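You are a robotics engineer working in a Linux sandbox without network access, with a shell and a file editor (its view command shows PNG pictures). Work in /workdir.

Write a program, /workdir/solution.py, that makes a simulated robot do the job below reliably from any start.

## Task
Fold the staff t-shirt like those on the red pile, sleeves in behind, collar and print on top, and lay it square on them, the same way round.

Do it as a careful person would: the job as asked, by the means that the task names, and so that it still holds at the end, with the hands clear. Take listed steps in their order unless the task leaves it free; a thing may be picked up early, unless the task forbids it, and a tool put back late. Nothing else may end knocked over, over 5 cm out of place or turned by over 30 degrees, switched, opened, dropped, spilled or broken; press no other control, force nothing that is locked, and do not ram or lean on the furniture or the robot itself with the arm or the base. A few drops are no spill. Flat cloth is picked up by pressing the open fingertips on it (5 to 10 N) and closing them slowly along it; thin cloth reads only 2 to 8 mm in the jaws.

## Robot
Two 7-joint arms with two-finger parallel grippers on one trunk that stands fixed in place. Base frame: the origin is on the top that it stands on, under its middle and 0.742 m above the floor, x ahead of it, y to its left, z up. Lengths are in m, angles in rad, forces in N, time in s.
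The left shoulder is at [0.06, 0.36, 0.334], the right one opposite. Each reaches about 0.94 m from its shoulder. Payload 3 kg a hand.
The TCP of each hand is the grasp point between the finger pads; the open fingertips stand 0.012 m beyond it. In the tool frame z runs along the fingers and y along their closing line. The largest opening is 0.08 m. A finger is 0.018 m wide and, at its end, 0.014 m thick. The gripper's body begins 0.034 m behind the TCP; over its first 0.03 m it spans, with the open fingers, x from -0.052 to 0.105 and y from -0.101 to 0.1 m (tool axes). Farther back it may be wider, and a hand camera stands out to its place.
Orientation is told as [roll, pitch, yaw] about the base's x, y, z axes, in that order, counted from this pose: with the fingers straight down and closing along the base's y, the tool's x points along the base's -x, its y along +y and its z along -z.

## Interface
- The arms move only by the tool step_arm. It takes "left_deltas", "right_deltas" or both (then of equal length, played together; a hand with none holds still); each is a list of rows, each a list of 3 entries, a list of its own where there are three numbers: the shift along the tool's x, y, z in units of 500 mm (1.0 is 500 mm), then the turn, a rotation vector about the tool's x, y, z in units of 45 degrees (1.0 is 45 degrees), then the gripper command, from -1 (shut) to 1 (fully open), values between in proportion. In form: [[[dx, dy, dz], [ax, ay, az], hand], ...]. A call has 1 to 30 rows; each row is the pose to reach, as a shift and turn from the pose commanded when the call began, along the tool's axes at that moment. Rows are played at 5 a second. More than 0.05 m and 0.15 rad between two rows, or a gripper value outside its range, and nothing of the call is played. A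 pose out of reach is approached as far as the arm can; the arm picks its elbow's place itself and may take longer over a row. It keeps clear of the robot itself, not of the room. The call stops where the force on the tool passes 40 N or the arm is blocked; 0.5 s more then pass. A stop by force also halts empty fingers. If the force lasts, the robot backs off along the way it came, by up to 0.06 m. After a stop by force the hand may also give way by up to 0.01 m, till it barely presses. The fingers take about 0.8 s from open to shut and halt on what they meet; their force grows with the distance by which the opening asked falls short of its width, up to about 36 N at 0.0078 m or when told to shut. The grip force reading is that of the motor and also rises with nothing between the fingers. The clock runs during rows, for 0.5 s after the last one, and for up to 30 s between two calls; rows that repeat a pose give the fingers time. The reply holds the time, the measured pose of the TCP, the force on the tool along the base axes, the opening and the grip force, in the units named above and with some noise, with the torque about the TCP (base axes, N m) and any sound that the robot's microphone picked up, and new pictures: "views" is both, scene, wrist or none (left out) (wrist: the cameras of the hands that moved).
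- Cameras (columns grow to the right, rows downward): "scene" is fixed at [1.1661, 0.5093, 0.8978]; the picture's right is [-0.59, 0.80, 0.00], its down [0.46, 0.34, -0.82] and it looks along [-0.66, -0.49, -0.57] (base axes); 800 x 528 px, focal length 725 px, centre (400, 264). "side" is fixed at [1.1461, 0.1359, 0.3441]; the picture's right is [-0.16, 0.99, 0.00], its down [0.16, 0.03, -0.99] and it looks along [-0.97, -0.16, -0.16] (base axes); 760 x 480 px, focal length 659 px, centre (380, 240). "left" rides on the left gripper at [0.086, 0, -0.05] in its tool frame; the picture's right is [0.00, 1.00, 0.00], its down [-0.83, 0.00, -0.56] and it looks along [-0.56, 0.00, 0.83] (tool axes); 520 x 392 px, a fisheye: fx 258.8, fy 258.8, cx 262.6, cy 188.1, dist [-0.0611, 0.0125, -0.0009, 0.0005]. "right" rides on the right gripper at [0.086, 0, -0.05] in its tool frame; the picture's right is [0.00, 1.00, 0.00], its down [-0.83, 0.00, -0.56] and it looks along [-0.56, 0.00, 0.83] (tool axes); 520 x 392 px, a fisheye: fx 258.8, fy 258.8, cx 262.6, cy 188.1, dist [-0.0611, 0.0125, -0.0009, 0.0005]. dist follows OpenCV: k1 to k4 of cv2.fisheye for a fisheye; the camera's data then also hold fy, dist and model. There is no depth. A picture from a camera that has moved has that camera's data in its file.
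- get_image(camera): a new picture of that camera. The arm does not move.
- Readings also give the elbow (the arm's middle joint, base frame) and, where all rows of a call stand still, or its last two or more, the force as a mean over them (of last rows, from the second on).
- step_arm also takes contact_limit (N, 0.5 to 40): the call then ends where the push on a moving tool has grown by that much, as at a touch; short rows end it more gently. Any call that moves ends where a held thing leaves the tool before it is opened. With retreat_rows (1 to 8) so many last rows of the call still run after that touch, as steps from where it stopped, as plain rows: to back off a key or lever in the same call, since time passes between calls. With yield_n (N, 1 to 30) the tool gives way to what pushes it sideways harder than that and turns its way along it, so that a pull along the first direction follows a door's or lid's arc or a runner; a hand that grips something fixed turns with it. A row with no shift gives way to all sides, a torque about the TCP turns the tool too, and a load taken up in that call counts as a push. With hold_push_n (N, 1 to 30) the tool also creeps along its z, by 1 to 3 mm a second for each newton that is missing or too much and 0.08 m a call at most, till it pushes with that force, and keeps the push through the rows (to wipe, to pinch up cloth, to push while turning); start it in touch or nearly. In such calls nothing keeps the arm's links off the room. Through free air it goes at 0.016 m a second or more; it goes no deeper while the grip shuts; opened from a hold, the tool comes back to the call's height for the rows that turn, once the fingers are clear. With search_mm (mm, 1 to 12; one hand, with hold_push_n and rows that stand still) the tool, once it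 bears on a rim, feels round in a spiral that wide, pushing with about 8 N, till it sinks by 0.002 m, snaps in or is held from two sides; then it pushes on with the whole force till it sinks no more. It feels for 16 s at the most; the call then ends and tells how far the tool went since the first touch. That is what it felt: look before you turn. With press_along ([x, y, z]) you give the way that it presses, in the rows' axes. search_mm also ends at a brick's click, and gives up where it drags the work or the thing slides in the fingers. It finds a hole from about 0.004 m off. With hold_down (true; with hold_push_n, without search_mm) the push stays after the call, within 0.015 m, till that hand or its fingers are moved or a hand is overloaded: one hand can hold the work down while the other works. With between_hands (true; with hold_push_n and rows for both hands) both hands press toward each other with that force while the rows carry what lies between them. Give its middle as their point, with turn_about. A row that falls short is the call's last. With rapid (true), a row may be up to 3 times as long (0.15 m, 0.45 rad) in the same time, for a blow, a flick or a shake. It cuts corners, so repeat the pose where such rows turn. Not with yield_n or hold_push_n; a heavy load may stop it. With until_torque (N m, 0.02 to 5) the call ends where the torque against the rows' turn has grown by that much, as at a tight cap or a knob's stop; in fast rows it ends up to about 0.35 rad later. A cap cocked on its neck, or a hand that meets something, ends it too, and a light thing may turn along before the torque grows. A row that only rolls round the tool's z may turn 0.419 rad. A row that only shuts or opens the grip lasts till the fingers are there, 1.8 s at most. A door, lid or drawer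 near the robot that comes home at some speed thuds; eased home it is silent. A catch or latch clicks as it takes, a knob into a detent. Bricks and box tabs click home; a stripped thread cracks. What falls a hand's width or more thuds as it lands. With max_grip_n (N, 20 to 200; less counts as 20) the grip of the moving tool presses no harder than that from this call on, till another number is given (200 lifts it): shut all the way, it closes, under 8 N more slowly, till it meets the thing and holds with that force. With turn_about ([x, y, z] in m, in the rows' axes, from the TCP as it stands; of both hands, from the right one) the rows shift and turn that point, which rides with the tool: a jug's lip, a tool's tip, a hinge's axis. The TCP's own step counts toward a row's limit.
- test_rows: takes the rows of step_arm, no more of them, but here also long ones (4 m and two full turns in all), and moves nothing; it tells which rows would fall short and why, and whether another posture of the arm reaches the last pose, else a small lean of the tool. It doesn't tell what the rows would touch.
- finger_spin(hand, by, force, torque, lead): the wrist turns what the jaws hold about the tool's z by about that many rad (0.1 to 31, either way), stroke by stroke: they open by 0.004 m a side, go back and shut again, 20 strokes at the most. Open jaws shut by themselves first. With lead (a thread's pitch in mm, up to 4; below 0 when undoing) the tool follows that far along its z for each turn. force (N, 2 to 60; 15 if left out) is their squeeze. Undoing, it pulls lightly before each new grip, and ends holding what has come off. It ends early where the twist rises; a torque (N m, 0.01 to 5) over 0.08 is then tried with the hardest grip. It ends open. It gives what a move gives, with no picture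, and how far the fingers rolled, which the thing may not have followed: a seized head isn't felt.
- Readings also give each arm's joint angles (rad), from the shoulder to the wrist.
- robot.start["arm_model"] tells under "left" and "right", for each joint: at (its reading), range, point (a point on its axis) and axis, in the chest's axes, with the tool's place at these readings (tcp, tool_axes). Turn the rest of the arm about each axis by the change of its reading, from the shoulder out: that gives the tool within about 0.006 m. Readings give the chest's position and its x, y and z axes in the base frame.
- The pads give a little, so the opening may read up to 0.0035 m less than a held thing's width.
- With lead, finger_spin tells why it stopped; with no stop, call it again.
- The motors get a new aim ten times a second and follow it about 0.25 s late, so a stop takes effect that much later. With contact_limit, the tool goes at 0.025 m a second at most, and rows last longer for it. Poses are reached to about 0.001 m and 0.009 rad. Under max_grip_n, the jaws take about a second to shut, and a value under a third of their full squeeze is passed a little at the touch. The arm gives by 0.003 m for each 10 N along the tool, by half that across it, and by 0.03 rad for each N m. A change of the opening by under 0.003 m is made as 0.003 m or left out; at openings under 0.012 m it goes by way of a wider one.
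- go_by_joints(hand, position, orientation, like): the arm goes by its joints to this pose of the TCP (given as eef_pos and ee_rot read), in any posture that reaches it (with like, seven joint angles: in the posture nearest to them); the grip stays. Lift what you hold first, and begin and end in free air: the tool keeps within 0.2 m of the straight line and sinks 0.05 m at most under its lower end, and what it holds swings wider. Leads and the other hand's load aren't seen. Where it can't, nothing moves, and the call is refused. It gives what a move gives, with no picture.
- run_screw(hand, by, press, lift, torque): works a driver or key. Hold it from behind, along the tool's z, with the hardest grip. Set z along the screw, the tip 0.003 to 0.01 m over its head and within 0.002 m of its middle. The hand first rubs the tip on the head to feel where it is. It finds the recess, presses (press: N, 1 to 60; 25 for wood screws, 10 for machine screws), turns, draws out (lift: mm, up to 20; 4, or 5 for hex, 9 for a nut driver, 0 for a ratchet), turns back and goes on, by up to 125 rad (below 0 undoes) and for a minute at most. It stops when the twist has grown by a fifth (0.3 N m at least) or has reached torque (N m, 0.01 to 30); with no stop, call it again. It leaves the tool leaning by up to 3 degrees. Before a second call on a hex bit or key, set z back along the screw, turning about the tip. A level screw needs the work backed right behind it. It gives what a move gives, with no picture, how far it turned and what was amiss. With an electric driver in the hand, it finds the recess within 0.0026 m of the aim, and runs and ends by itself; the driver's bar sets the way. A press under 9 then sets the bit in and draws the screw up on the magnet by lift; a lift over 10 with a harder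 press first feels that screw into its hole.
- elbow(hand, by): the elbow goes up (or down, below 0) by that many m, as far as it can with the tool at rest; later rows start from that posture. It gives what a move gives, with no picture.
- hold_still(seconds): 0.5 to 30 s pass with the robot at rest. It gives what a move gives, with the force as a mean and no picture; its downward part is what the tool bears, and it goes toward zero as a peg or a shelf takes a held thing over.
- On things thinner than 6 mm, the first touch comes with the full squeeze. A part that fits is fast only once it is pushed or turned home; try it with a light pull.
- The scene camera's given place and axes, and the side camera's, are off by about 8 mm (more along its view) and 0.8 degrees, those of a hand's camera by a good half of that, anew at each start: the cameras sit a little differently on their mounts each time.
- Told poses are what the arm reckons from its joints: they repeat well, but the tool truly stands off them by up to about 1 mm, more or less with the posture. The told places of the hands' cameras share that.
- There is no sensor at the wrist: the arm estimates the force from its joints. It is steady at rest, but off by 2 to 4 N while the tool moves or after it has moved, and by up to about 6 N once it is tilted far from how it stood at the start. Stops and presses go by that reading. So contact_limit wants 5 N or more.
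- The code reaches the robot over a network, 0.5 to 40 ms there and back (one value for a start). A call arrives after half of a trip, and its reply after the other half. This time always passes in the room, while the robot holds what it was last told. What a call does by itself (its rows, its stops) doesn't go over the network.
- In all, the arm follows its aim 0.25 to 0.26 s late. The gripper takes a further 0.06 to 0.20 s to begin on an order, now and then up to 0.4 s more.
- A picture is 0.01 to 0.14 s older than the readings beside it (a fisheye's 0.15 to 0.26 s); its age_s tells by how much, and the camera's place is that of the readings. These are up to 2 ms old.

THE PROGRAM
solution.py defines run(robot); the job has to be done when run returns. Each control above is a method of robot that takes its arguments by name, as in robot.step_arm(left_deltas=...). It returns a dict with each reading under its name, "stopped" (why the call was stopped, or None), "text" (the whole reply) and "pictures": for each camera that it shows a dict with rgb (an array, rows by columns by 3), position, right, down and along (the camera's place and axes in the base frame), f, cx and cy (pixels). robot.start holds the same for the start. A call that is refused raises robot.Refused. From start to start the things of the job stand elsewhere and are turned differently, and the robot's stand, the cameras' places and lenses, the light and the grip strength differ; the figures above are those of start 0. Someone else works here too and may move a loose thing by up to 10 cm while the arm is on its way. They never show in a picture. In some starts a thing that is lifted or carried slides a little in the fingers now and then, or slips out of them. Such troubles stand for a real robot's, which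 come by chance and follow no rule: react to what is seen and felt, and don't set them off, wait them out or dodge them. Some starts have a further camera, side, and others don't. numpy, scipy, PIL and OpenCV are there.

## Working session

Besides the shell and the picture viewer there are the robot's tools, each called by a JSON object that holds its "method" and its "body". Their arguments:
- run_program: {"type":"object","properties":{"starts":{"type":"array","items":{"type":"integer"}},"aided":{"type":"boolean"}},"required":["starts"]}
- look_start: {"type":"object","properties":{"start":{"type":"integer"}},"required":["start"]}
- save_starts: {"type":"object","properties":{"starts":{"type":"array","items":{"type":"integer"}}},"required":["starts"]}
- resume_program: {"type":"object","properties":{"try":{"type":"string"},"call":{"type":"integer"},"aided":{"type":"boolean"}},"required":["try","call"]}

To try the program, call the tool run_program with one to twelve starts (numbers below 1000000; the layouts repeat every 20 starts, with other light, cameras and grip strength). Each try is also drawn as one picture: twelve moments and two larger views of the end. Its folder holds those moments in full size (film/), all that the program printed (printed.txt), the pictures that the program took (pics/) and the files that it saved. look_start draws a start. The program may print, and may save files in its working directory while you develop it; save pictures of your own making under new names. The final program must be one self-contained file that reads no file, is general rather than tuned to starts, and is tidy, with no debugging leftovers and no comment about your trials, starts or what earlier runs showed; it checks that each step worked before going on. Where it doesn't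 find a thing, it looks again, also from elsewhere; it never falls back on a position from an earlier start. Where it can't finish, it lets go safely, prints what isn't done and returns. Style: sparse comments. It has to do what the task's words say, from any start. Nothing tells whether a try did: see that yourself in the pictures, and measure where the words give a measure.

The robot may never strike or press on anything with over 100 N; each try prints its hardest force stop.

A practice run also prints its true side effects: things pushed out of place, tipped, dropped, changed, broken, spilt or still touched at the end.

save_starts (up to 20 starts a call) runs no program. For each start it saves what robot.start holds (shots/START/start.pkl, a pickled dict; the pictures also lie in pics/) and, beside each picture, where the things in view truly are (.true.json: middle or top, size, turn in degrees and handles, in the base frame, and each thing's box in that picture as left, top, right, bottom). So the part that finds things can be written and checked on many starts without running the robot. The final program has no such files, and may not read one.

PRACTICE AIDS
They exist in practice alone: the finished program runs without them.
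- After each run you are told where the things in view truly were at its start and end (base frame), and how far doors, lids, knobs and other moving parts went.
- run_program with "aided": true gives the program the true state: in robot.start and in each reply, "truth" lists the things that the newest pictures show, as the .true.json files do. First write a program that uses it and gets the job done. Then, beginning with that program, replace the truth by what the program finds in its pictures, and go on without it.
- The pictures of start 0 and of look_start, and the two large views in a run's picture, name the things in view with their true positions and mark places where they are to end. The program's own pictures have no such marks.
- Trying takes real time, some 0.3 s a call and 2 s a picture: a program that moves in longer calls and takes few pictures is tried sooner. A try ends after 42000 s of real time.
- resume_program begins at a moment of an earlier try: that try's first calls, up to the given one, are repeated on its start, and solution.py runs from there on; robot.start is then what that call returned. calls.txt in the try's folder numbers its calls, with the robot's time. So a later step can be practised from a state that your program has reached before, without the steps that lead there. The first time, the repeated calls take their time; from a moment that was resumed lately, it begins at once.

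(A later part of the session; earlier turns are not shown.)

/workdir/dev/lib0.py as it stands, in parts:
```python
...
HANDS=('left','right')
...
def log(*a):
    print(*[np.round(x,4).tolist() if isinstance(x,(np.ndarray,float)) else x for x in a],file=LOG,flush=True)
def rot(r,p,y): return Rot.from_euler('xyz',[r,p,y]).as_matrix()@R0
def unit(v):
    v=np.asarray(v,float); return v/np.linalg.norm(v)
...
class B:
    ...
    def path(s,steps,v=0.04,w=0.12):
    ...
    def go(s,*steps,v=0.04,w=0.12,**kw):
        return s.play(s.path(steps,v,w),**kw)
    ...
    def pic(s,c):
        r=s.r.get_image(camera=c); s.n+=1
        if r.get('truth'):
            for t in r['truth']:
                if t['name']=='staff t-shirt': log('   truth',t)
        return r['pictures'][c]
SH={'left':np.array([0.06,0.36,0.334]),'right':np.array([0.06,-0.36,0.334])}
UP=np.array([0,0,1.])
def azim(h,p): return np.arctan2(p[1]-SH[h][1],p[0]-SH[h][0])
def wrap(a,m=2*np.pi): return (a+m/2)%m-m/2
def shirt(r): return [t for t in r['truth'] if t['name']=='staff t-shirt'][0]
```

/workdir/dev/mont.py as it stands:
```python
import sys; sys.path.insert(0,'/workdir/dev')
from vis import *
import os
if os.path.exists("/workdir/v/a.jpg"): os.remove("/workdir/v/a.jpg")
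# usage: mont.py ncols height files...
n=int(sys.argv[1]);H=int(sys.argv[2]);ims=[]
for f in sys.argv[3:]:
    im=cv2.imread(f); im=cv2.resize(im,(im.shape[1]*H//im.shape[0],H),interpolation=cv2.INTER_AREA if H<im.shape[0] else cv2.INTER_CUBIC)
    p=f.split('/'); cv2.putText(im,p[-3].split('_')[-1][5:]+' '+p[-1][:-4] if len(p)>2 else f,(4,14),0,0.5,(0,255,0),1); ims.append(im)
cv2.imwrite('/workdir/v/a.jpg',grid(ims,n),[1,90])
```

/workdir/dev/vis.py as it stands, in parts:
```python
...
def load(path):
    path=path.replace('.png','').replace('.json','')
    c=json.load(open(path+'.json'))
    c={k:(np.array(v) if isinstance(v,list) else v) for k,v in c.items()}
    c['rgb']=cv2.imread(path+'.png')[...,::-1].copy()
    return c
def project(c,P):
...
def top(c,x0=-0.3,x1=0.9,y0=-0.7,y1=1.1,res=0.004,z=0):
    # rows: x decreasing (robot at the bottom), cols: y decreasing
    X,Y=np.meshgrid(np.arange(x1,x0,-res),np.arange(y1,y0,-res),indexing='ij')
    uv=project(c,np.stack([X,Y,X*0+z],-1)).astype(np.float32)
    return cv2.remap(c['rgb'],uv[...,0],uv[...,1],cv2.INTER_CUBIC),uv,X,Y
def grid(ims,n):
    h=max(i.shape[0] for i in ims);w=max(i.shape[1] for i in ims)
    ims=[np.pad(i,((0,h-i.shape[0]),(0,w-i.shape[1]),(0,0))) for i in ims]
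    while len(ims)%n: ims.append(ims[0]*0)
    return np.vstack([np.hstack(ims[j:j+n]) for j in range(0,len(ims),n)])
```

View /workdir/v/a.jpg

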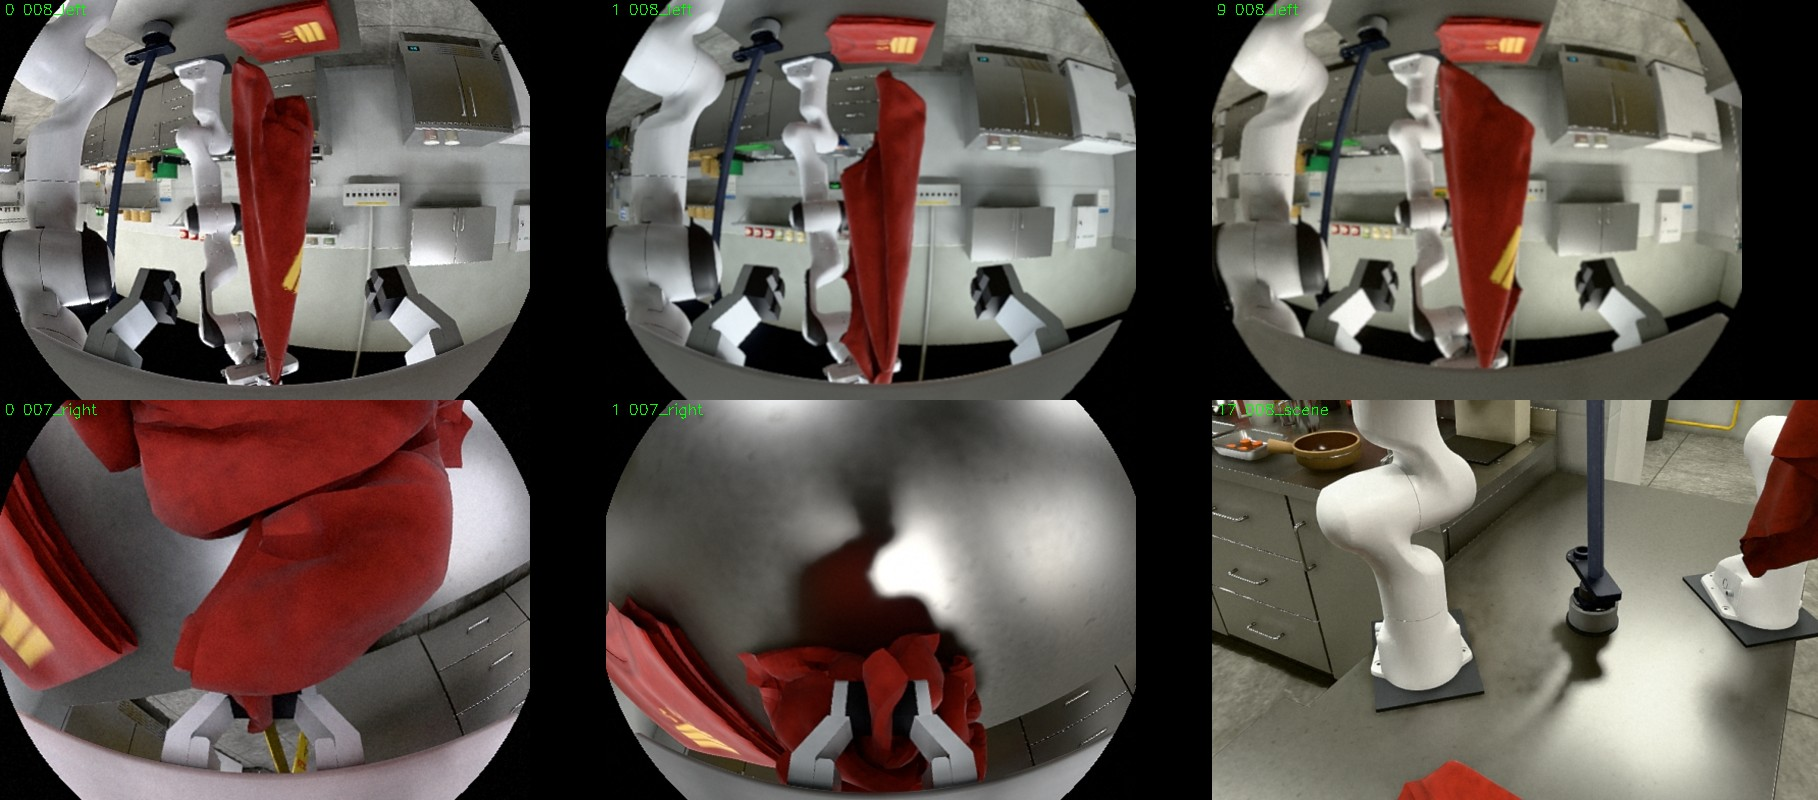

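```bash
cd /workdir; python3 - <<'EOF'
import sys; sys.path.insert(0,'dev')
from vis import *
ims=[]
for s in (16,12,4,17,5,15):
    P=dict(pickle.load(open(f'runs/003_start{s}/survey.pkl','rb')))
    res=0.0025
    im=top(P['right'],-0.15,0.9,-0.85,0.5,res)[0][...,::-1].copy()
    px=lambda x,y:(int((0.5-y)/res),int((0.9-x)/res))
    for x in np.arange(-0.1,0.9,0.1):
        for y in np.arange(-0.8,0.5,0.1):
            cv2.circle(im,px(x,y),1+int(abs(x-.5)<.01 or abs(y+.5)<.01),(0,255,0) if abs(x)>.01 and abs(y)>.01 else (255,255,0),-1)
    for y in(-.36,.36):
        for r in(.075,.25,.88): cv2.circle(im,px(.06,y),int(r/res),(255,0,255),1)
    cv2.putText(im,str(s),(10,20),0,0.6,(0,255,0),2)
    ims.append(im)
cv2.imwrite('v/a.jpg',grid(ims,3))
EOF
```

```text
(no output)
```

View /workdir/v/a.jpg

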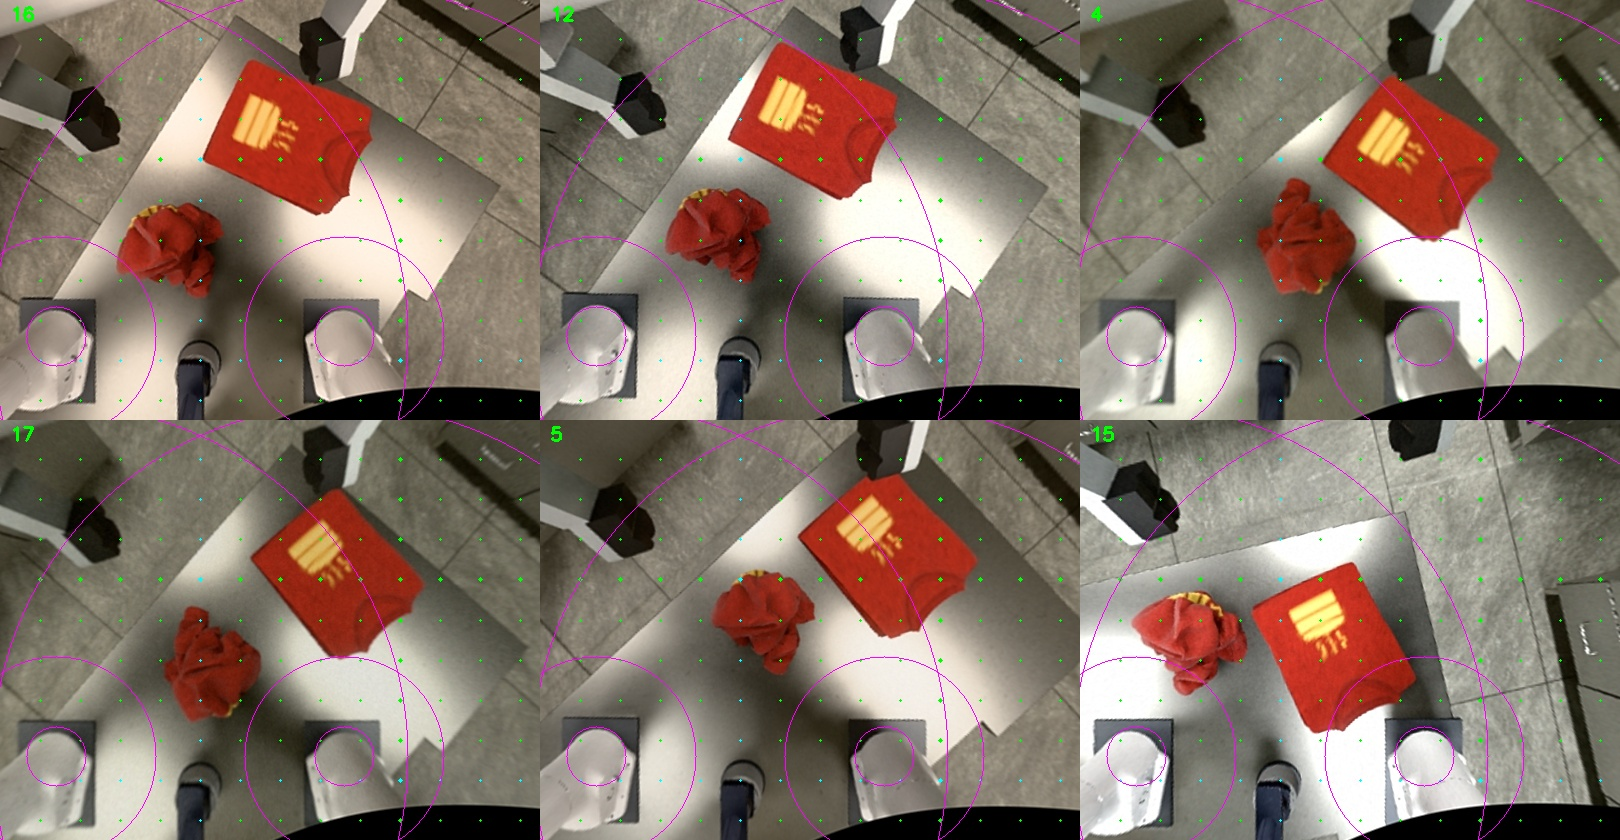

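```bash
cd /workdir
cat >> dev/lib0.py <<'EOF'
def natural(h,p,yaw,lo=0.27,hi=0.67):
    d=np.array(p)-SH[h]; r=np.hypot(d[0],d[1]); a=azim(h,p)
    ts=np.array(sorted(np.arange(-0.8,1.9,0.02),key=abs))
    D=np.hypot(r-0.207*np.sin(ts)-0.088*np.cos(ts),d[2]+0.207*np.cos(ts)-0.088*np.sin(ts))
    t=ts[np.argmin(np.maximum(0,np.maximum(lo-D,D-hi)))]
    return np.array(p,float),Rot.from_rotvec(t*np.array([np.sin(a),-np.cos(a),0])).as_matrix()@rot(0,0,yaw)
def other(h): return 'left' if h=='right' else 'right'
def near_yaw(h,p,a,m=np.pi):
    mid=azim(h,p)+(-0.6 if h=='left' else 0.6)
    return mid+wrap(a-mid,m)
def pinch(b,tg,g=0.5,pre=0.12):
    b.go({h:(p+pre*UP,natural(h,p,y)[1],g) for h,(p,y) in tg.items()},{h:(p+0.024*UP,) for h,(p,y) in tg.items()},rapid=True,v=0.08,w=0.25)
    for h,(p,y) in tg.items(): b.go({h:(p,)},v=0.005,contact_limit=5)
    b.go({h:(None,None,-1) for h in tg})
EOF
cat > dev/e3.py <<'EOF'
def run(robot):
    b=B(robot); T=shirt(robot.start)
    pile=robot.start['truth'][1]; zt=pile['foot_top_z'][0]-0.02
    A=pile['yaw']<122; s=1 if A else -1
    hs='right' if A else 'left'; hh=other(hs)
    F=dict(rapid=True,v=0.075,w=0.25)
    N=lambda h,p,y,g=None:{h:natural(h,p,y)+(g,)}
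    c=np.array(T['centre']); tip=np.array(T['own_corners'][2])
    d=unit((tip-c)*[1,1,0]); p=tip-0.012*d; p[2]=zt
    y1=near_yaw(hs,p,np.arctan2(d[1],d[0]))
    b.go({**N(hh,(0.42,0.55*s,0.3),-s*1.0),**N(hs,p+0.25*UP,y1)},**F)
    pinch(b,{hs:(p,y1)})
    O=np.array([0.36,0.22,zt]) if A else np.array([0.28,-0.08,zt]); u=np.array([0.3,-s*0.95,0])
    y1=azim(hs,O)
    b.go(N(hs,O+0.5*UP,y1),N(hs,O+0.84*UP,y1),dict(n=3),**F)
    b.go(N(hs,O+0.77*UP,y1),N(hs,O+0.62*UP+0.2*u,y1),views='scene')
    K=np.array(shirt(b.last)['own_corners']); p=K[0]+0.018*u; p[2]=zt
    y2=near_yaw(hh,p,np.arctan2(u[1],u[0]))
    b.go({hh:(p+0.15*UP-0.04*u,natural(hh,p,y2)[1])},views='wrist',**F)
    pinch(b,{hh:(p,y2)},pre=0.06)
    x0=0.30 if A else 0.25; yc=0.15 if A else 0.02
    def two(x,ys,yh,z,xs=0): return {**N(hs,(x+xs,ys,z),s*np.pi/2),**N(hh,(x,yh,z),-s*np.pi/2)}
    b.go({hh:(p+0.15*UP,)},two(x0+0.05,yc-s*0.34,yc+s*0.34,0.58),two(x0,yc-s*0.36,yc+s*0.36,0.58),dict(n=4),views='both',**F)
    b.pic('side')
    b.go(two(x0,yc-s*0.36,yc+s*0.36,0.48),two(x0+0.25,yc-s*0.35,yc+s*0.35,0.28),views='scene')
    b.go({hs:(None,None,0.5)})
    K=np.array(shirt(b.last)['own_corners']); p=K[3]+np.array([0.015,0,0]); p[2]=zt
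    y3=near_yaw(hs,p,0)
    b.go({hs:(p+0.2*UP-[0.03,0,0],natural(hs,p,y3)[1])},views='both',**F)
    pinch(b,{hs:(p,y3)},pre=0.06)
    ys=0.17 if A else -0.08; x0=0.3
    b.go({hs:(p+0.15*UP,)},two(0.4,ys,ys+s*0.48,0.72),two(0.4,ys,ys+s*0.515,0.72),dict(n=4),views='both',**F)
    b.pic('side')
    K=np.array(shirt(b.last)['own_corners'])
    if round(c[0]*1000) in (495,412,421):
        b.go(two(0.24,ys,ys+s*0.515,0.68),two(0.24,ys,ys+s*0.515,0.46,0.03),two(0.45,ys,ys+s*0.51,0.26,0.06),two(0.55,ys,ys+s*0.50,0.05,0.1),views='scene')
    else:
        b.go(two(0.66,ys,ys+s*0.515,0.68),two(0.66,ys,ys+s*0.515,0.46,-0.03),two(0.42,ys,ys+s*0.51,0.26,-0.06),two(0.27,ys,ys+s*0.50,0.05,-0.1),views='scene')
    b.go({h:(None,None,1) for h in HANDS})
    b.go({h:(b.p[h]+0.1*UP,) for h in HANDS},{hh:((0.45,ys+s*0.45,0.5),rot(0,0.6,0)),hs:((0.45,ys-s*0.02,0.48),rot(0,0.6,s*0.8))},dict(n=2),views='both',**F)
EOF
cat dev/lib0.py dev/e3.py > solution.py
cat > dev/lg.sh <<'EOF'
#!/bin/bash
for d in "$@"; do echo $d; grep -v truth $d/log.txt | sed -E "s/\[\"stopped in.*//; s/the force on the tool changed.*/touch/; s/, \[-?[0-9.]+, -?[0-9.]+, -?[0-9.]+\]\)/)/g; s/None \[\]//"; done
EOF
chmod +x dev/lg.sh
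```

```text
(no output)
```

{"method": "run_program", "body": {"starts": [19,3,1,0,5,16], "aided": true}}

```text
start 19: the program ran to its end; ended at 52 s after 24 calls; force stops 0; side effects: none; picture: runs/006_start19/film.png
truly, at the start (base frame, m): staff t-shirt middle [0.495, 0.132, 0.043], its own corners (two of the hem, then the upper outer ends) [[0.491, 0.227, 0.004], [0.514, 0.121, 0.001], [0.373, 0.218, 0.011], [0.558, 0.199, 0.0]], the middle of its top edge [0.458, 0.024, 0.004], 12% lying open; folded staff t-shirt middle [0.357, -0.151, 0.028], turned 90.0 degrees; folded staff t-shirt middle [0.362, -0.145, 0.009], turned 88.0 degrees
truly, at the end (base frame, m): staff t-shirt middle [0.361, 0.634, 0.027], its own corners (two of the hem, then the upper outer ends) [[0.567, 0.681, 0.014], [0.242, 0.751, 0.001], [0.36, 0.591, 0.001], [0.572, 0.655, 0.0]], the middle of its top edge [0.289, 0.66, 0.028], 19% lying open

start 3: the program ran to its end; ended at 55 s after 23 calls; force stops 0; side effects: staff shirt on the floor; picture: runs/006_start3/film.png
truly, at the start (base frame, m): staff t-shirt middle [0.412, 0.079, 0.038], its own corners (two of the hem, then the upper outer ends) [[0.389, 0.171, -0.001], [0.433, 0.072, -0.004], [0.275, 0.138, 0.006], [0.46, 0.157, -0.004]], the middle of its top edge [0.398, -0.034, -0.001], 12% lying open; folded staff t-shirt middle [0.36, -0.266, 0.024], turned 89.0 degrees; folded staff t-shirt middle [0.365, -0.26, 0.004], turned 86.0 degrees
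truly, at the end (base frame, m): staff t-shirt middle [0.6, 0.412, -0.726], its own corners (two of the hem, then the upper outer ends) [[0.499, 0.577, -0.717], [0.558, 0.547, -0.726], [0.753, 0.399, -0.743], [0.621, 0.158, -0.726]], the middle of its top edge [0.703, 0.218, -0.722], 27% lying open

start 1: the program ran to its end; ended at 54 s after 24 calls; force stops 0; side effects: staff shirt on the floor; picture: runs/006_start1/film.png
truly, at the start (base frame, m): staff t-shirt middle [0.405, 0.124, 0.038], its own corners (two of the hem, then the upper outer ends) [[0.393, 0.218, -0.001], [0.424, 0.114, -0.004], [0.276, 0.199, 0.006], [0.462, 0.196, -0.005]], the middle of its top edge [0.377, 0.013, -0.001], 12% lying open; folded staff t-shirt middle [0.348, -0.193, 0.024], turned 82.0 degrees; folded staff t-shirt middle [0.355, -0.188, 0.004], turned 79.0 degrees
truly, at the end (base frame, m): staff t-shirt middle [0.628, 0.686, -0.718], its own corners (two of the hem, then the upper outer ends) [[0.781, 0.705, -0.744], [0.5, 0.82, -0.73], [0.597, 0.606, -0.745], [0.794, 0.696, -0.744]], the middle of its top edge [0.633, 0.728, -0.725], 19% lying open

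start 0: the program ran to its end; ended at 50 s after 24 calls; force stops 0; side effects: staff shirt on the floor; picture: runs/006_start0/film.png
truly, at the start (base frame, m): staff t-shirt middle [0.36, 0.183, 0.042], its own corners (two of the hem, then the upper outer ends) [[0.391, 0.094, 0.003], [0.339, 0.189, 0.0], [0.502, 0.135, 0.01], [0.319, 0.101, -0.001]], the middle of its top edge [0.365, 0.297, 0.003], 12% lying open; folded staff t-shirt middle [0.401, -0.142, 0.028], turned 107.0 degrees; folded staff t-shirt middle [0.405, -0.135, 0.008], turned 104.0 degrees
truly, at the end (base frame, m): staff t-shirt middle [0.535, 0.688, -0.703], its own corners (two of the hem, then the upper outer ends) [[0.724, 0.707, -0.739], [0.465, 0.82, -0.74], [0.523, 0.615, -0.741], [0.528, 0.713, -0.741]], the middle of its top edge [0.534, 0.653, -0.74], 14% lying open

start 5: the program ran to its end; ended at 51 s after 23 calls; force stops 0; side effects: none; picture: runs/006_start5/film.png
truly, at the start (base frame, m): staff t-shirt middle [0.421, -0.047, 0.037], its own corners (two of the hem, then the upper outer ends) [[0.351, 0.016, -0.002], [0.443, -0.042, -0.006], [0.274, -0.074, 0.004], [0.418, 0.045, -0.006]], the middle of its top edge [0.472, -0.149, -0.002], 12% lying open; folded staff t-shirt middle [0.56, -0.357, 0.022], turned 132.0 degrees; folded staff t-shirt middle [0.56, -0.349, 0.003], turned 130.0 degrees
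truly, at the end (base frame, m): staff t-shirt middle [0.418, -0.292, 0.012], its own corners (two of the hem, then the upper outer ends) [[0.588, -0.577, 0.015], [0.257, -0.641, -0.005], [0.263, -0.217, -0.006], [0.668, -0.106, 0.019]], the middle of its top edge [0.337, -0.043, -0.005], 71% lying open

start 16: the program ran to its end; ended at 63 s after 23 calls; force stops 0; side effects: none; picture: runs/006_start16/film.png
truly, at the start (base frame, m): staff t-shirt middle [0.303, 0.069, 0.041], its own corners (two of the hem, then the upper outer ends) [[0.219, 0.112, 0.002], [0.322, 0.079, -0.001], [0.167, 0.006, 0.009], [0.277, 0.157, -0.001]], the middle of its top edge [0.378, -0.017, 0.002], 12% lying open; folded staff t-shirt middle [0.558, -0.231, 0.027], turned 157.0 degrees; folded staff t-shirt middle [0.555, -0.224, 0.007], turned 154.0 degrees
truly, at the end (base frame, m): staff t-shirt middle [0.435, -0.313, 0.022], its own corners (two of the hem, then the upper outer ends) [[0.249, -0.597, -0.001], [0.506, -0.604, 0.013], [0.657, -0.28, 0.038], [0.137, -0.138, 0.008]], the middle of its top edge [0.475, -0.108, 0.038], 66% lying open
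```

```bash
cd /workdir; bash dev/lg.sh runs/006_start19 runs/006_start16; ls runs/006_start19/pics/*.png | xargs -n1 basename | tr '\n' ' '
```

```text
runs/006_start19
# 1 t 2.8 real 1.8 ('l', [0.4189, 0.5507, 0.2995], 0.08) ('r', [0.3825, 0.2122, 0.2491], 0.08) 
# 2 t 4.1 real 5.8 ('l', [0.4197, 0.5503, 0.3003], 0.08) ('r', [0.3824, 0.2115, 0.0238], 0.06) 
# 3 t 5.3 real 16.1 ('l', [0.4197, 0.5503, 0.3003], 0.08) ('r', [0.3827, 0.2121, 0.0167], 0.06) stopped in row 4 (right hand): touch
# 4 t 7.5 real 28.3 ('l', [0.4197, 0.5503, 0.3003], 0.08) ('r', [0.3833, 0.2117, 0.017], 0.0032) 
# 5 t 10.9 real 42.6 ('l', [0.4197, 0.5503, 0.3002], 0.08) ('r', [0.3585, 0.2164, 0.839], 0.0032) 
# 6 t 13.8 real 29.7 ('l', [0.4197, 0.5503, 0.3003], 0.08) ('r', [0.4185, 0.0264, 0.6178], 0.0032) 
# 7 t 15.3 real 15.1 ('l', [0.3161, 0.2366, 0.1483], 0.08) ('r', [0.4183, 0.0269, 0.6177], 0.0032) 
# 8 t 16.4 real 10.3 ('l', [0.3282, 0.1989, 0.0222], 0.06) ('r', [0.4186, 0.0267, 0.6181], 0.0032) 
# 9 t 17.6 real 12.0 ('l', [0.3293, 0.1985, 0.0177], 0.06) ('r', [0.4185, 0.0272, 0.6182], 0.0032) stopped in row 3 (left hand): touch
# 10 t 23.1 real 60.8 ('l', [0.3286, 0.1987, 0.0177], 0.0076) ('r', [0.4185, 0.0272, 0.6182], 0.0032) 
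# 11 t 26.4 real 50.8 ('l', [0.2989, 0.5104, 0.5781], 0.0076) ('r', [0.2977, -0.2127, 0.5787], 0.0032) 
# 13 t 29.3 real 44.7 ('l', [0.5491, 0.5011, 0.2789], 0.0076) ('r', [0.5482, -0.2023, 0.2794], 0.0032) 
# 14 t 30.6 real 19.3 ('l', [0.5499, 0.5006, 0.2785], 0.0076) ('r', [0.5488, -0.2025, 0.2786], 0.0604) 
# 15 t 33.6 real 47.8 ('l', [0.5494, 0.5019, 0.2793], 0.0076) ('r', [0.5575, 0.4202, 0.2066], 0.0604) None ['right hand out of reach, approached as far as the arm can: row 9 (row 9: the arm is stretched; short by 0.014 m and 0.035 rad)']
# 16 t 34.5 real 14.7 ('l', [0.5496, 0.5018, 0.2792], 0.0076) ('r', [0.5575, 0.4207, 0.2062], 0.0604) None ['right hand out of reach, approached as far as the arm can: row 1 (row 1: the arm is stretched; short by 0.057 m and 0.07 rad)']
# 17 t 35.4 real 14.4 ('l', [0.5499, 0.5008, 0.2784], 0.0076) ('r', [0.5568, 0.4216, 0.2032], 0.0604) None ['right hand out of reach, approached as far as the arm can: row 2 (row 2: the arm is stretched; short by 0.006 m and 0.0 rad)']
# 18 t 36.7 real 20.4 ('l', [0.5499, 0.5009, 0.2784], 0.0076) ('r', [0.5567, 0.4216, 0.2027], 0.0) 
# 19 t 37.4 real 12.6 ('l', [0.5499, 0.5009, 0.2784], 0.0076) ('r', [0.5567, 0.4216, 0.2027], 0.0) None ['right hand out of reach, approached as far as the arm can: row 1 (row 1: the arm is stretched; short by 0.054 m and 0.0 rad)']
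# 21 t 44.5 real 103.7 ('l', [0.4504, 0.6799, 0.2594], 0.0076) ('r', [0.5096, 0.17, 0.2608], 0.0) 
# 22 t 47.2 real 44.6 ('l', [0.5505, 0.6703, 0.0504], 0.0076) ('r', [0.649, 0.1705, 0.0511], 0.0) 
# 23 t 49.4 real 33.6 ('l', [0.5509, 0.6706, 0.0508], 0.08) ('r', [0.6498, 0.1691, 0.0511], 0.0796) 
# 24 t 51.7 real 16.8 ('l', [0.4788, 0.6339, 0.4004], 0.08) ('r', [0.5157, 0.1559, 0.3686], 0.0796) None ['right hand out of reach, approached as far as the arm can: row 7 (row 7: the arm is stretched; short by 0.021 m and 0.07 rad)']
runs/006_start16
# 1 t 2.9 real 1.8 ('l', [0.1776, 0.0109, 0.2477], 0.0801) ('r', [0.4197, -0.5505, 0.3003], 0.0801) 
# 2 t 4.2 real 5.5 ('l', [0.1772, 0.011, 0.0213], 0.0598) ('r', [0.4197, -0.5501, 0.3003], 0.0801) 
# 3 t 5.4 real 15.2 ('l', [0.1779, 0.0107, 0.0143], 0.0598) ('r', [0.4197, -0.55, 0.3003], 0.0801) stopped in row 4 (left hand): touch
# 4 t 10.9 real 79.6 ('l', [0.1779, 0.0112, 0.0145], 0.0046) ('r', [0.4197, -0.55, 0.3003], 0.0801) 
# 5 t 14.5 real 43.0 ('l', [0.2789, -0.0836, 0.8363], 0.0042) ('r', [0.4197, -0.55, 0.3002], 0.0801) 
# 6 t 17.1 real 30.3 ('l', [0.3396, 0.1076, 0.6168], 0.0042) ('r', [0.42, -0.5496, 0.3002], 0.0801) 
# 7 t 20.5 real 32.1 ('l', [0.3395, 0.1073, 0.6169], 0.0042) ('r', [0.2339, -0.0797, 0.1461], 0.0801) 
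# 8 t 22.0 real 13.7 ('l', [0.3396, 0.1072, 0.6169], 0.0042) ('r', [0.247, -0.0411, 0.021], 0.0598) 
# 9 t 23.2 real 12.4 ('l', [0.3396, 0.1071, 0.6169], 0.0042) ('r', [0.2465, -0.0415, 0.0123], 0.0598) stopped in row 4 (right hand): touch
# 10 t 28.8 real 60.8 ('l', [0.3396, 0.1071, 0.6169], 0.0042) ('r', [0.2465, -0.0414, 0.0125], 0.0059) 
# 11 t 32.2 real 45.8 ('l', [0.2501, 0.377, 0.5794], 0.0042) ('r', [0.2494, -0.338, 0.5804], 0.0059) 
# 13 t 35.1 real 40.5 ('l', [0.5002, 0.3666, 0.2807], 0.0042) ('r', [0.4991, -0.3298, 0.2811], 0.0059) 
# 14 t 36.5 real 19.2 ('l', [0.5011, 0.3673, 0.2808], 0.0595) ('r', [0.4988, -0.3298, 0.2804], 0.0059) 
# 15 t 38.9 real 30.5 ('l', [0.2196, -0.1101, 0.1957], 0.0595) ('r', [0.4987, -0.3297, 0.2803], 0.0059) 
# 16 t 40.1 real 14.7 ('l', [0.25, -0.11, 0.0205], 0.0595) ('r', [0.4988, -0.3299, 0.2804], 0.0059) 
# 17 t 41.4 real 16.2 ('l', [0.2502, -0.1112, 0.0122], 0.0595) ('r', [0.4988, -0.3298, 0.2804], 0.0059) stopped in row 4 (left hand): touch
# 18 t 46.9 real 76.2 ('l', [0.2498, -0.11, 0.0123], 0.0049) ('r', [0.4988, -0.3298, 0.2804], 0.0059) 
# 19 t 50.9 real 60.6 ('l', [0.3989, -0.0816, 0.7201], 0.0046) ('r', [0.395, -0.5917, 0.7221], 0.0059) 
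# 21 t 57.5 real 85.6 ('l', [0.1689, -0.0792, 0.0497], 0.0049) ('r', [0.271, -0.5828, 0.049], 0.0053) 
# 22 t 59.2 real 14.6 ('l', [0.1699, -0.0787, 0.0496], 0.0801) ('r', [0.2716, -0.5828, 0.0489], 0.0798) 
# 23 t 62.6 real 3.2 ('l', [0.4493, -0.0603, 0.4801], 0.0801) ('r', [0.4512, -0.5309, 0.4992], 0.0798) 
000_left.png 000_right.png 000_scene.png 000_side.png 008_scene.png 009_left.png 014_left.png 014_right.png 014_scene.png 015_side.png 016_scene.png 018_right.png 018_scene.png 022_left.png 022_right.png 022_scene.png 023_side.png 026_scene.png 028_left.png 028_right.png 028_scene.png 
```

```bash
cd /workdir; cat > dev/tr.py <<'EOF'
import sys,re,ast,numpy as np
np.set_printoptions(precision=3,suppress=True,linewidth=200)
# tr.py dir calls...
def read(d):
    out={};n=0
    for l in open(d+'/log.txt'):
        if l.startswith('#'): n=int(l.split()[1]); out[n]={'line':l}
        elif l.startswith('   truth') and n: out[n]['t']=ast.literal_eval(l[9:])
    return out
if __name__=='__main__':
    o=read(sys.argv[1])
    for n in map(int,sys.argv[2:]):
        if n in o and 't' in o[n]:
            t=o[n]['t'];K=np.array(t['own_corners']+[t['neck']]); D=lambda i,j:round(float(np.linalg.norm(K[i]-K[j])),3)
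            print(n,K.tolist(),t['lies_open'],'HH',D(0,1),'SS',D(2,3),'diag',D(0,2),D(1,3),'side',D(0,3),D(1,2),'HN',D(0,4),D(1,4),'SN',D(2,4),D(3,4))
EOF
for s in 19 0 1 3 5 16; do echo $s; python3 dev/tr.py runs/006_start$s 11 13 19 23; done;  python3 dev/mont.py 3 400 runs/006_start{19,0,5}/pics/015_side.png runs/006_start{19,0}/pics/016_scene.png runs/006_start5/pics/023_side.png runs/006_start{5,16}/pics/02[7-8]_{left,right}.png runs/006_start16/pics/023_side.png 2>&1 | tail -1; ls runs/006_start5/pics/*.png | tail -5
```

```text
19
11 [[0.302, 0.532, 0.564], [0.289, 0.223, 0.254], [0.297, -0.192, 0.576], [0.307, 0.491, 0.525], [0.333, 0.121, 0.426]] 0.15 HH 0.438 SS 0.685 diag 0.724 0.382 side 0.057 0.525 HN 0.435 0.205 SN 0.349 0.384
13 [[0.552, 0.522, 0.265], [0.469, 0.226, 0.001], [0.548, -0.182, 0.277], [0.559, 0.487, 0.224], [0.595, 0.121, 0.115]] 0.17 HH 0.405 SS 0.671 diag 0.704 0.355 side 0.054 0.499 HN 0.43 0.2 SN 0.347 0.384
19 [[0.553, 0.522, 0.264], [0.473, 0.372, 0.001], [0.614, -0.017, 0.004], [0.574, 0.509, 0.242], [0.601, 0.33, 0.001]] 0.2 HH 0.313 SS 0.579 diag 0.602 0.295 side 0.033 0.414 HN 0.329 0.135 SN 0.347 0.301
23 [[0.561, 0.685, 0.02], [0.242, 0.751, 0.001], [0.36, 0.591, 0.001], [0.572, 0.655, 0.0], [0.289, 0.66, 0.028]] 0.19 HH 0.326 SS 0.221 diag 0.223 0.344 side 0.038 0.199 HN 0.273 0.106 SN 0.103 0.284
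0
11 [[0.305, 0.521, 0.561], [0.299, 0.259, 0.265], [0.294, -0.228, 0.573], [0.332, 0.346, 0.166], [0.32, -0.008, 0.252]] 0.15 HH 0.395 SS 0.705 diag 0.749 0.136 side 0.433 0.576 HN 0.613 0.268 SN 0.39 0.364
13 [[0.554, 0.511, 0.261], [0.458, 0.261, 0.004], [0.544, -0.22, 0.272], [0.373, 0.348, -0.001], [0.432, 0.002, 0.041]] 0.31 HH 0.371 SS 0.653 diag 0.731 0.122 side 0.358 0.557 HN 0.568 0.263 SN 0.339 0.353
19 [[0.409, 0.698, 0.703], [0.441, 0.731, 0.336], [0.43, 0.61, 0.002], [0.436, 0.676, 0.264], [0.466, 0.653, 0.115]] 0.06 HH 0.37 SS 0.27 diag 0.707 0.091 side 0.44 0.355 HN 0.592 0.236 SN 0.126 0.154
23 [[0.724, 0.707, -0.74], [0.465, 0.82, -0.74], [0.523, 0.615, -0.741], [0.528, 0.713, -0.741], [0.534, 0.653, -0.74]] 0.14 HH 0.283 SS 0.098 diag 0.221 0.124 side 0.196 0.213 HN 0.198 0.181 SN 0.04 0.06
1
11 [[0.304, 0.528, 0.562], [0.296, 0.228, 0.255], [0.304, -0.188, 0.576], [0.315, 0.497, 0.525], [0.33, 0.131, 0.425]] 0.14 HH 0.429 SS 0.687 diag 0.716 0.382 side 0.05 0.526 HN 0.421 0.199 SN 0.354 0.38
13 [[0.552, 0.518, 0.261], [0.459, 0.228, -0.004], [0.556, -0.175, 0.277], [0.569, 0.493, 0.224], [0.601, 0.132, 0.115]] 0.17 HH 0.404 SS 0.67 diag 0.693 0.366 side 0.048 0.501 HN 0.416 0.209 SN 0.35 0.378
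19 [[0.552, 0.52, 0.261], [0.599, 0.356, -0.105], [0.685, 0.473, -0.402], [0.556, 0.522, 0.241], [0.575, 0.559, -0.096]] 0.08 HH 0.404 SS 0.658 diag 0.678 0.386 side 0.02 0.331 HN 0.36 0.205 SN 0.336 0.34
23 [[0.781, 0.705, -0.744], [0.5, 0.82, -0.73], [0.597, 0.606, -0.745], [0.794, 0.696, -0.744], [0.633, 0.728, -0.725]] 0.19 HH 0.304 SS 0.217 diag 0.209 0.319 side 0.016 0.235 HN 0.151 0.162 SN 0.129 0.165
3
11 [[0.293, 0.534, 0.574], [0.299, 0.21, 0.246], [0.306, -0.191, 0.574], [0.331, 0.281, 0.099], [0.315, -0.071, 0.223]] 0.12 HH 0.461 SS 0.67 diag 0.725 0.166 side 0.54 0.518 HN 0.7 0.282 SN 0.371 0.374
13 [[0.542, 0.524, 0.272], [0.427, 0.213, 0.001], [0.555, -0.178, 0.274], [0.3, 0.282, -0.004], [0.417, -0.071, -0.004]] 0.36 HH 0.428 SS 0.595 diag 0.702 0.145 side 0.44 0.494 HN 0.668 0.284 SN 0.328 0.372
19 [[0.394, 0.71, 0.715], [0.452, 0.52, 0.343], [0.402, 0.337, 0.051], [0.404, 0.181, 0.718], [0.365, 0.15, 0.362]] 0.09 HH 0.422 SS 0.685 diag 0.762 0.508 side 0.529 0.348 HN 0.663 0.381 SN 0.365 0.359
23 [[0.499, 0.577, -0.717], [0.558, 0.547, -0.726], [0.753, 0.399, -0.743], [0.621, 0.158, -0.726], [0.703, 0.218, -0.722]] 0.27 HH 0.067 SS 0.275 diag 0.311 0.394 side 0.436 0.245 HN 0.413 0.36 SN 0.189 0.102
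5
11 [[0.249, -0.352, 0.581], [0.258, -0.043, 0.252], [0.253, 0.357, 0.58], [0.251, -0.107, 0.094], [0.281, 0.245, 0.223]] 0.14 HH 0.451 SS 0.672 diag 0.709 0.171 side 0.545 0.517 HN 0.697 0.29 SN 0.375 0.376
13 [[0.498, -0.344, 0.28], [0.456, -0.043, -0.005], [0.503, 0.347, 0.279], [0.25, -0.105, -0.006], [0.376, 0.248, -0.005]] 0.38 HH 0.417 SS 0.591 diag 0.691 0.215 side 0.448 0.485 HN 0.668 0.302 SN 0.326 0.375
19 [[0.398, -0.605, 0.721], [0.409, -0.675, 0.297], [0.422, -0.218, 0.04], [0.401, -0.096, 0.716], [0.349, -0.053, 0.357]] 0.09 HH 0.43 SS 0.687 diag 0.784 0.715 side 0.509 0.524 HN 0.663 0.628 SN 0.365 0.365
23 [[0.588, -0.577, 0.015], [0.257, -0.641, -0.005], [0.263, -0.217, -0.006], [0.668, -0.106, 0.019], [0.337, -0.043, -0.005]] 0.71 HH 0.338 SS 0.421 diag 0.485 0.675 side 0.478 0.424 HN 0.59 0.603 SN 0.189 0.338
16
11 [[0.251, -0.357, 0.568], [0.274, -0.081, 0.291], [0.248, 0.354, 0.578], [0.273, -0.131, 0.11], [0.283, 0.219, 0.231]] 0.14 HH 0.392 SS 0.674 diag 0.711 0.188 side 0.511 0.522 HN 0.668 0.306 SN 0.374 0.37
13 [[0.5, -0.349, 0.269], [0.459, -0.093, 0.011], [0.499, 0.344, 0.279], [0.253, -0.127, -0.001], [0.383, 0.223, 0.0]] 0.34 HH 0.366 SS 0.601 diag 0.693 0.209 side 0.428 0.514 HN 0.643 0.325 SN 0.325 0.373
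19 [[0.397, -0.611, 0.71], [0.349, -0.579, 0.362], [0.41, -0.267, 0.068], [0.399, -0.094, 0.723], [0.368, -0.08, 0.358]] 0.1 HH 0.353 SS 0.678 diag 0.728 0.607 side 0.517 0.433 HN 0.638 0.499 SN 0.348 0.367
23 [[0.249, -0.597, -0.001], [0.506, -0.604, 0.013], [0.657, -0.28, 0.038], [0.137, -0.138, 0.008], [0.475, -0.108, 0.038]] 0.66 HH 0.257 SS 0.54 diag 0.518 0.594 side 0.473 0.358 HN 0.54 0.498 SN 0.25 0.341
AttributeError: 'NoneType' object has no attribute 'shape'
runs/006_start5/pics/023_side.png
runs/006_start5/pics/024_scene.png
runs/006_start5/pics/026_left.png
runs/006_start5/pics/026_right.png
runs/006_start5/pics/026_scene.png
```

```bash
cd /workdir; python3 dev/mont.py 3 380 runs/006_start{19,0,5}/pics/015_side.png runs/006_start3/pics/016_scene.png runs/006_start{5,16}/pics/023_side.png runs/006_start5/pics/026_{left,right}.png runs/006_start16/pics/026_right.png
```

```text
[ WARN:0@0.084] global loadsave.cpp:275 findDecoder imread_('runs/006_start16/pics/023_side.png'): can't open/read file: check file path/integrity
Traceback (most recent call last):
  File "/workdir/dev/mont.py", line 8, in <module>
    im=cv2.imread(f); im=cv2.resize(im,(im.shape[1]*H//im.shape[0],H),interpolation=cv2.INTER_AREA if H<im.shape[0] else cv2.INTER_CUBIC)
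                                        ^^^^^^^^
AttributeError: 'NoneType' object has no attribute 'shape'
```

View /workdir/v/a.jpg

```text
The path /workdir/v/a.jpg does not exist. Please provide a valid path.
```

```bash
cd /workdir; sed -i 's/^for f in sys.argv\[3:\]:/for f in [f for f in sys.argv[3:] if os.path.exists(f)]:/' dev/mont.py; python3 dev/mont.py 3 380 runs/006_start{19,0,5}/pics/015_side.png runs/006_start3/pics/016_scene.png runs/006_start{5,16}/pics/02?_side.png runs/006_start5/pics/026_{left,right}.png runs/006_start16/pics/02[5-9]_right.png
```

```text
(no output)
```

View /workdir/v/a.jpg

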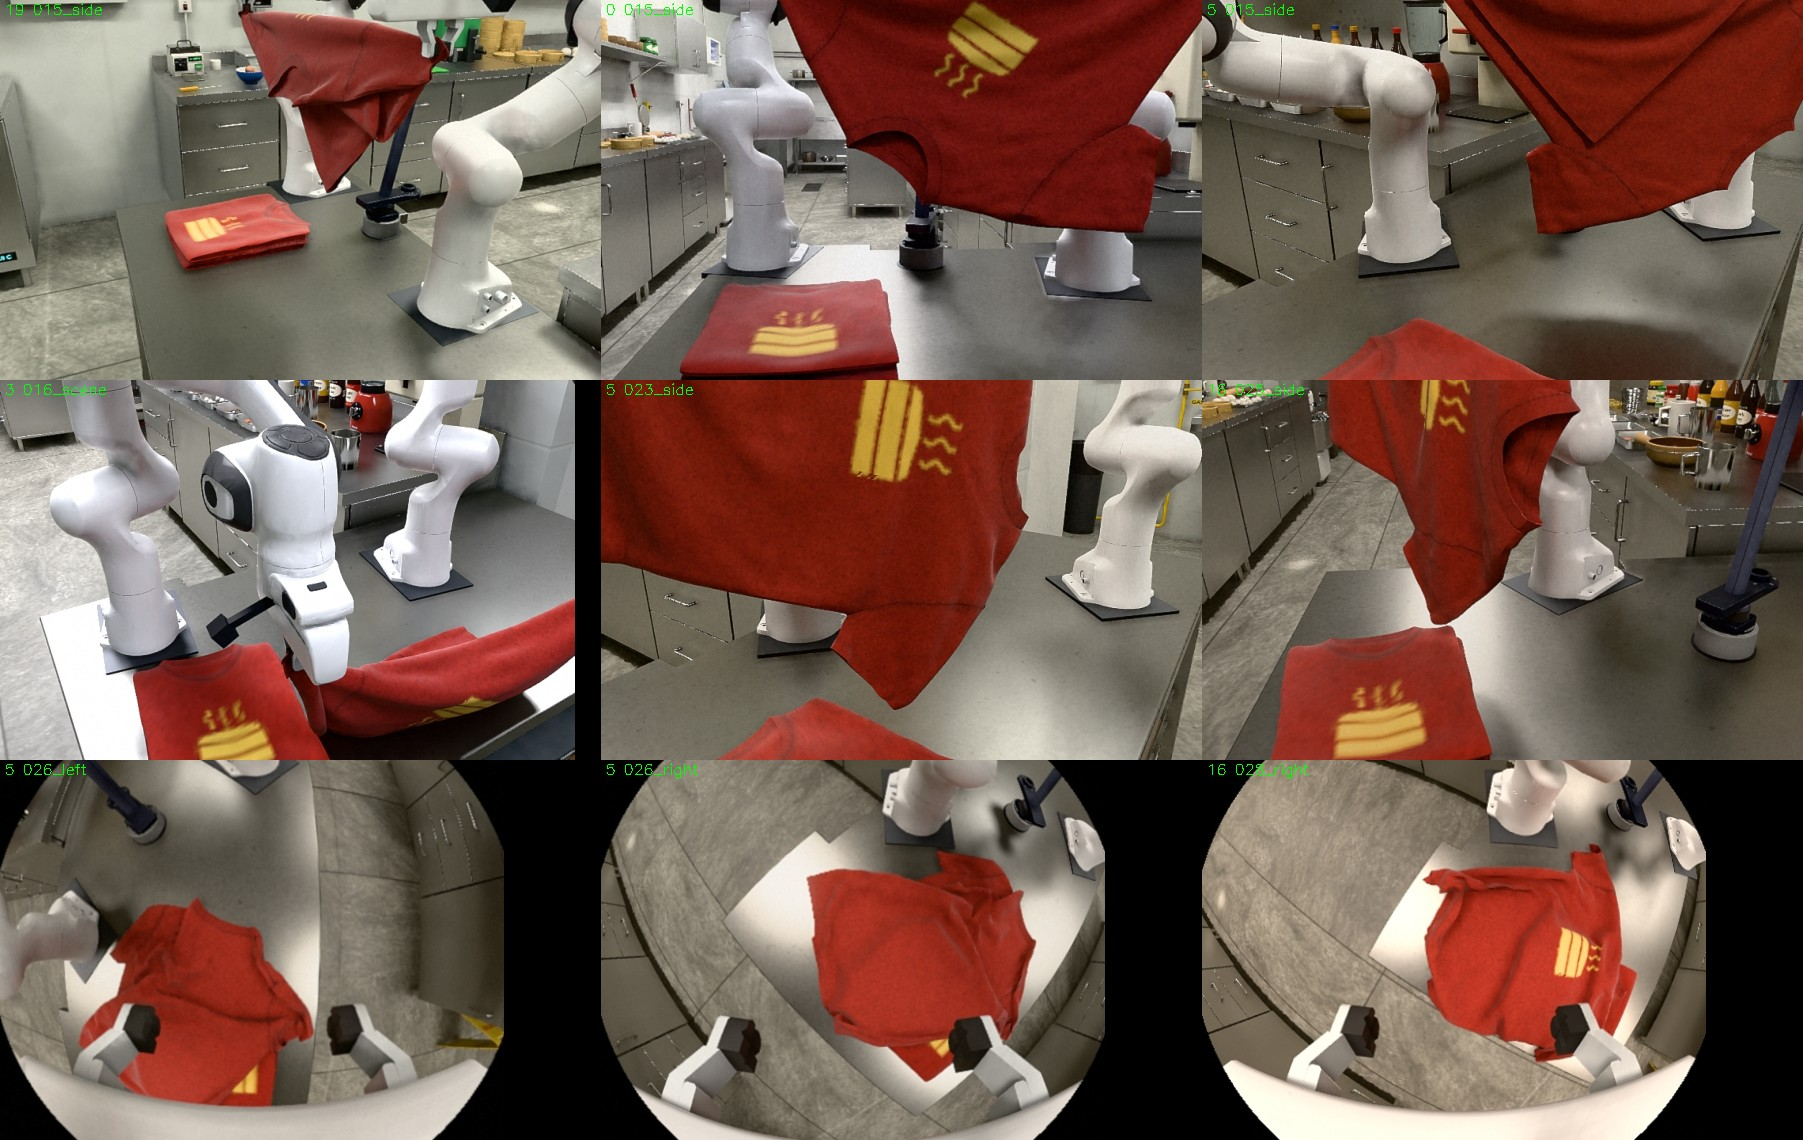

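```bash
cd /workdir; cat >> dev/vis.py <<'EOF'
def plane(c,o,a,b,wa,wb,res=0.0015):
    A,Bb=np.meshgrid(np.arange(0,wa,res),np.arange(0,wb,res))
    uv=project(c,np.array(o)+A[...,None]*np.array(a)+Bb[...,None]*np.array(b)).astype(np.float32)
    return cv2.remap(c['rgb'],uv[...,0],uv[...,1],cv2.INTER_CUBIC)
def dots(im,res,step=0.1):
    im=im.copy()
    for i in np.arange(0,im.shape[0],step/res):
        for j in np.arange(0,im.shape[1],step/res): cv2.circle(im,(int(j),int(i)),1,(0,255,0),-1)
    return im
EOF
python3 - <<'EOF'
import sys; sys.path.insert(0,'dev')
from vis import *
r=0.00125
a=plane(load('runs/006_start5/pics/023_side'),(0.40,-0.75,0.7),(0,1,0),(0,0,-1),0.8,0.7,r)
b=plane(load('runs/006_start0/pics/015_side'),(0.325,-0.2,0.6),(0,1,0),(0,0,-1),0.7,0.5,r)
c=plane(load('runs/006_start5/pics/015_side'),(0.255,-0.35,0.55),(0,1,0),(0,0,-1),0.8,0.5,r)
y=np.radians(98);u=np.array([np.cos(y),np.sin(y),0]);v=np.array([np.sin(y),-np.cos(y),0])
d=plane(load('shots/13/pics/000_scene'),np.array([0.359,-0.103,0.03])-0.2*u-0.25*v,u,v,0.4,0.5,r)
cv2.imwrite('v/a.jpg',grid([dots(i,r) for i in(a,b,c,d)],2)[...,::-1])
EOF
```

```text
(no output)
```

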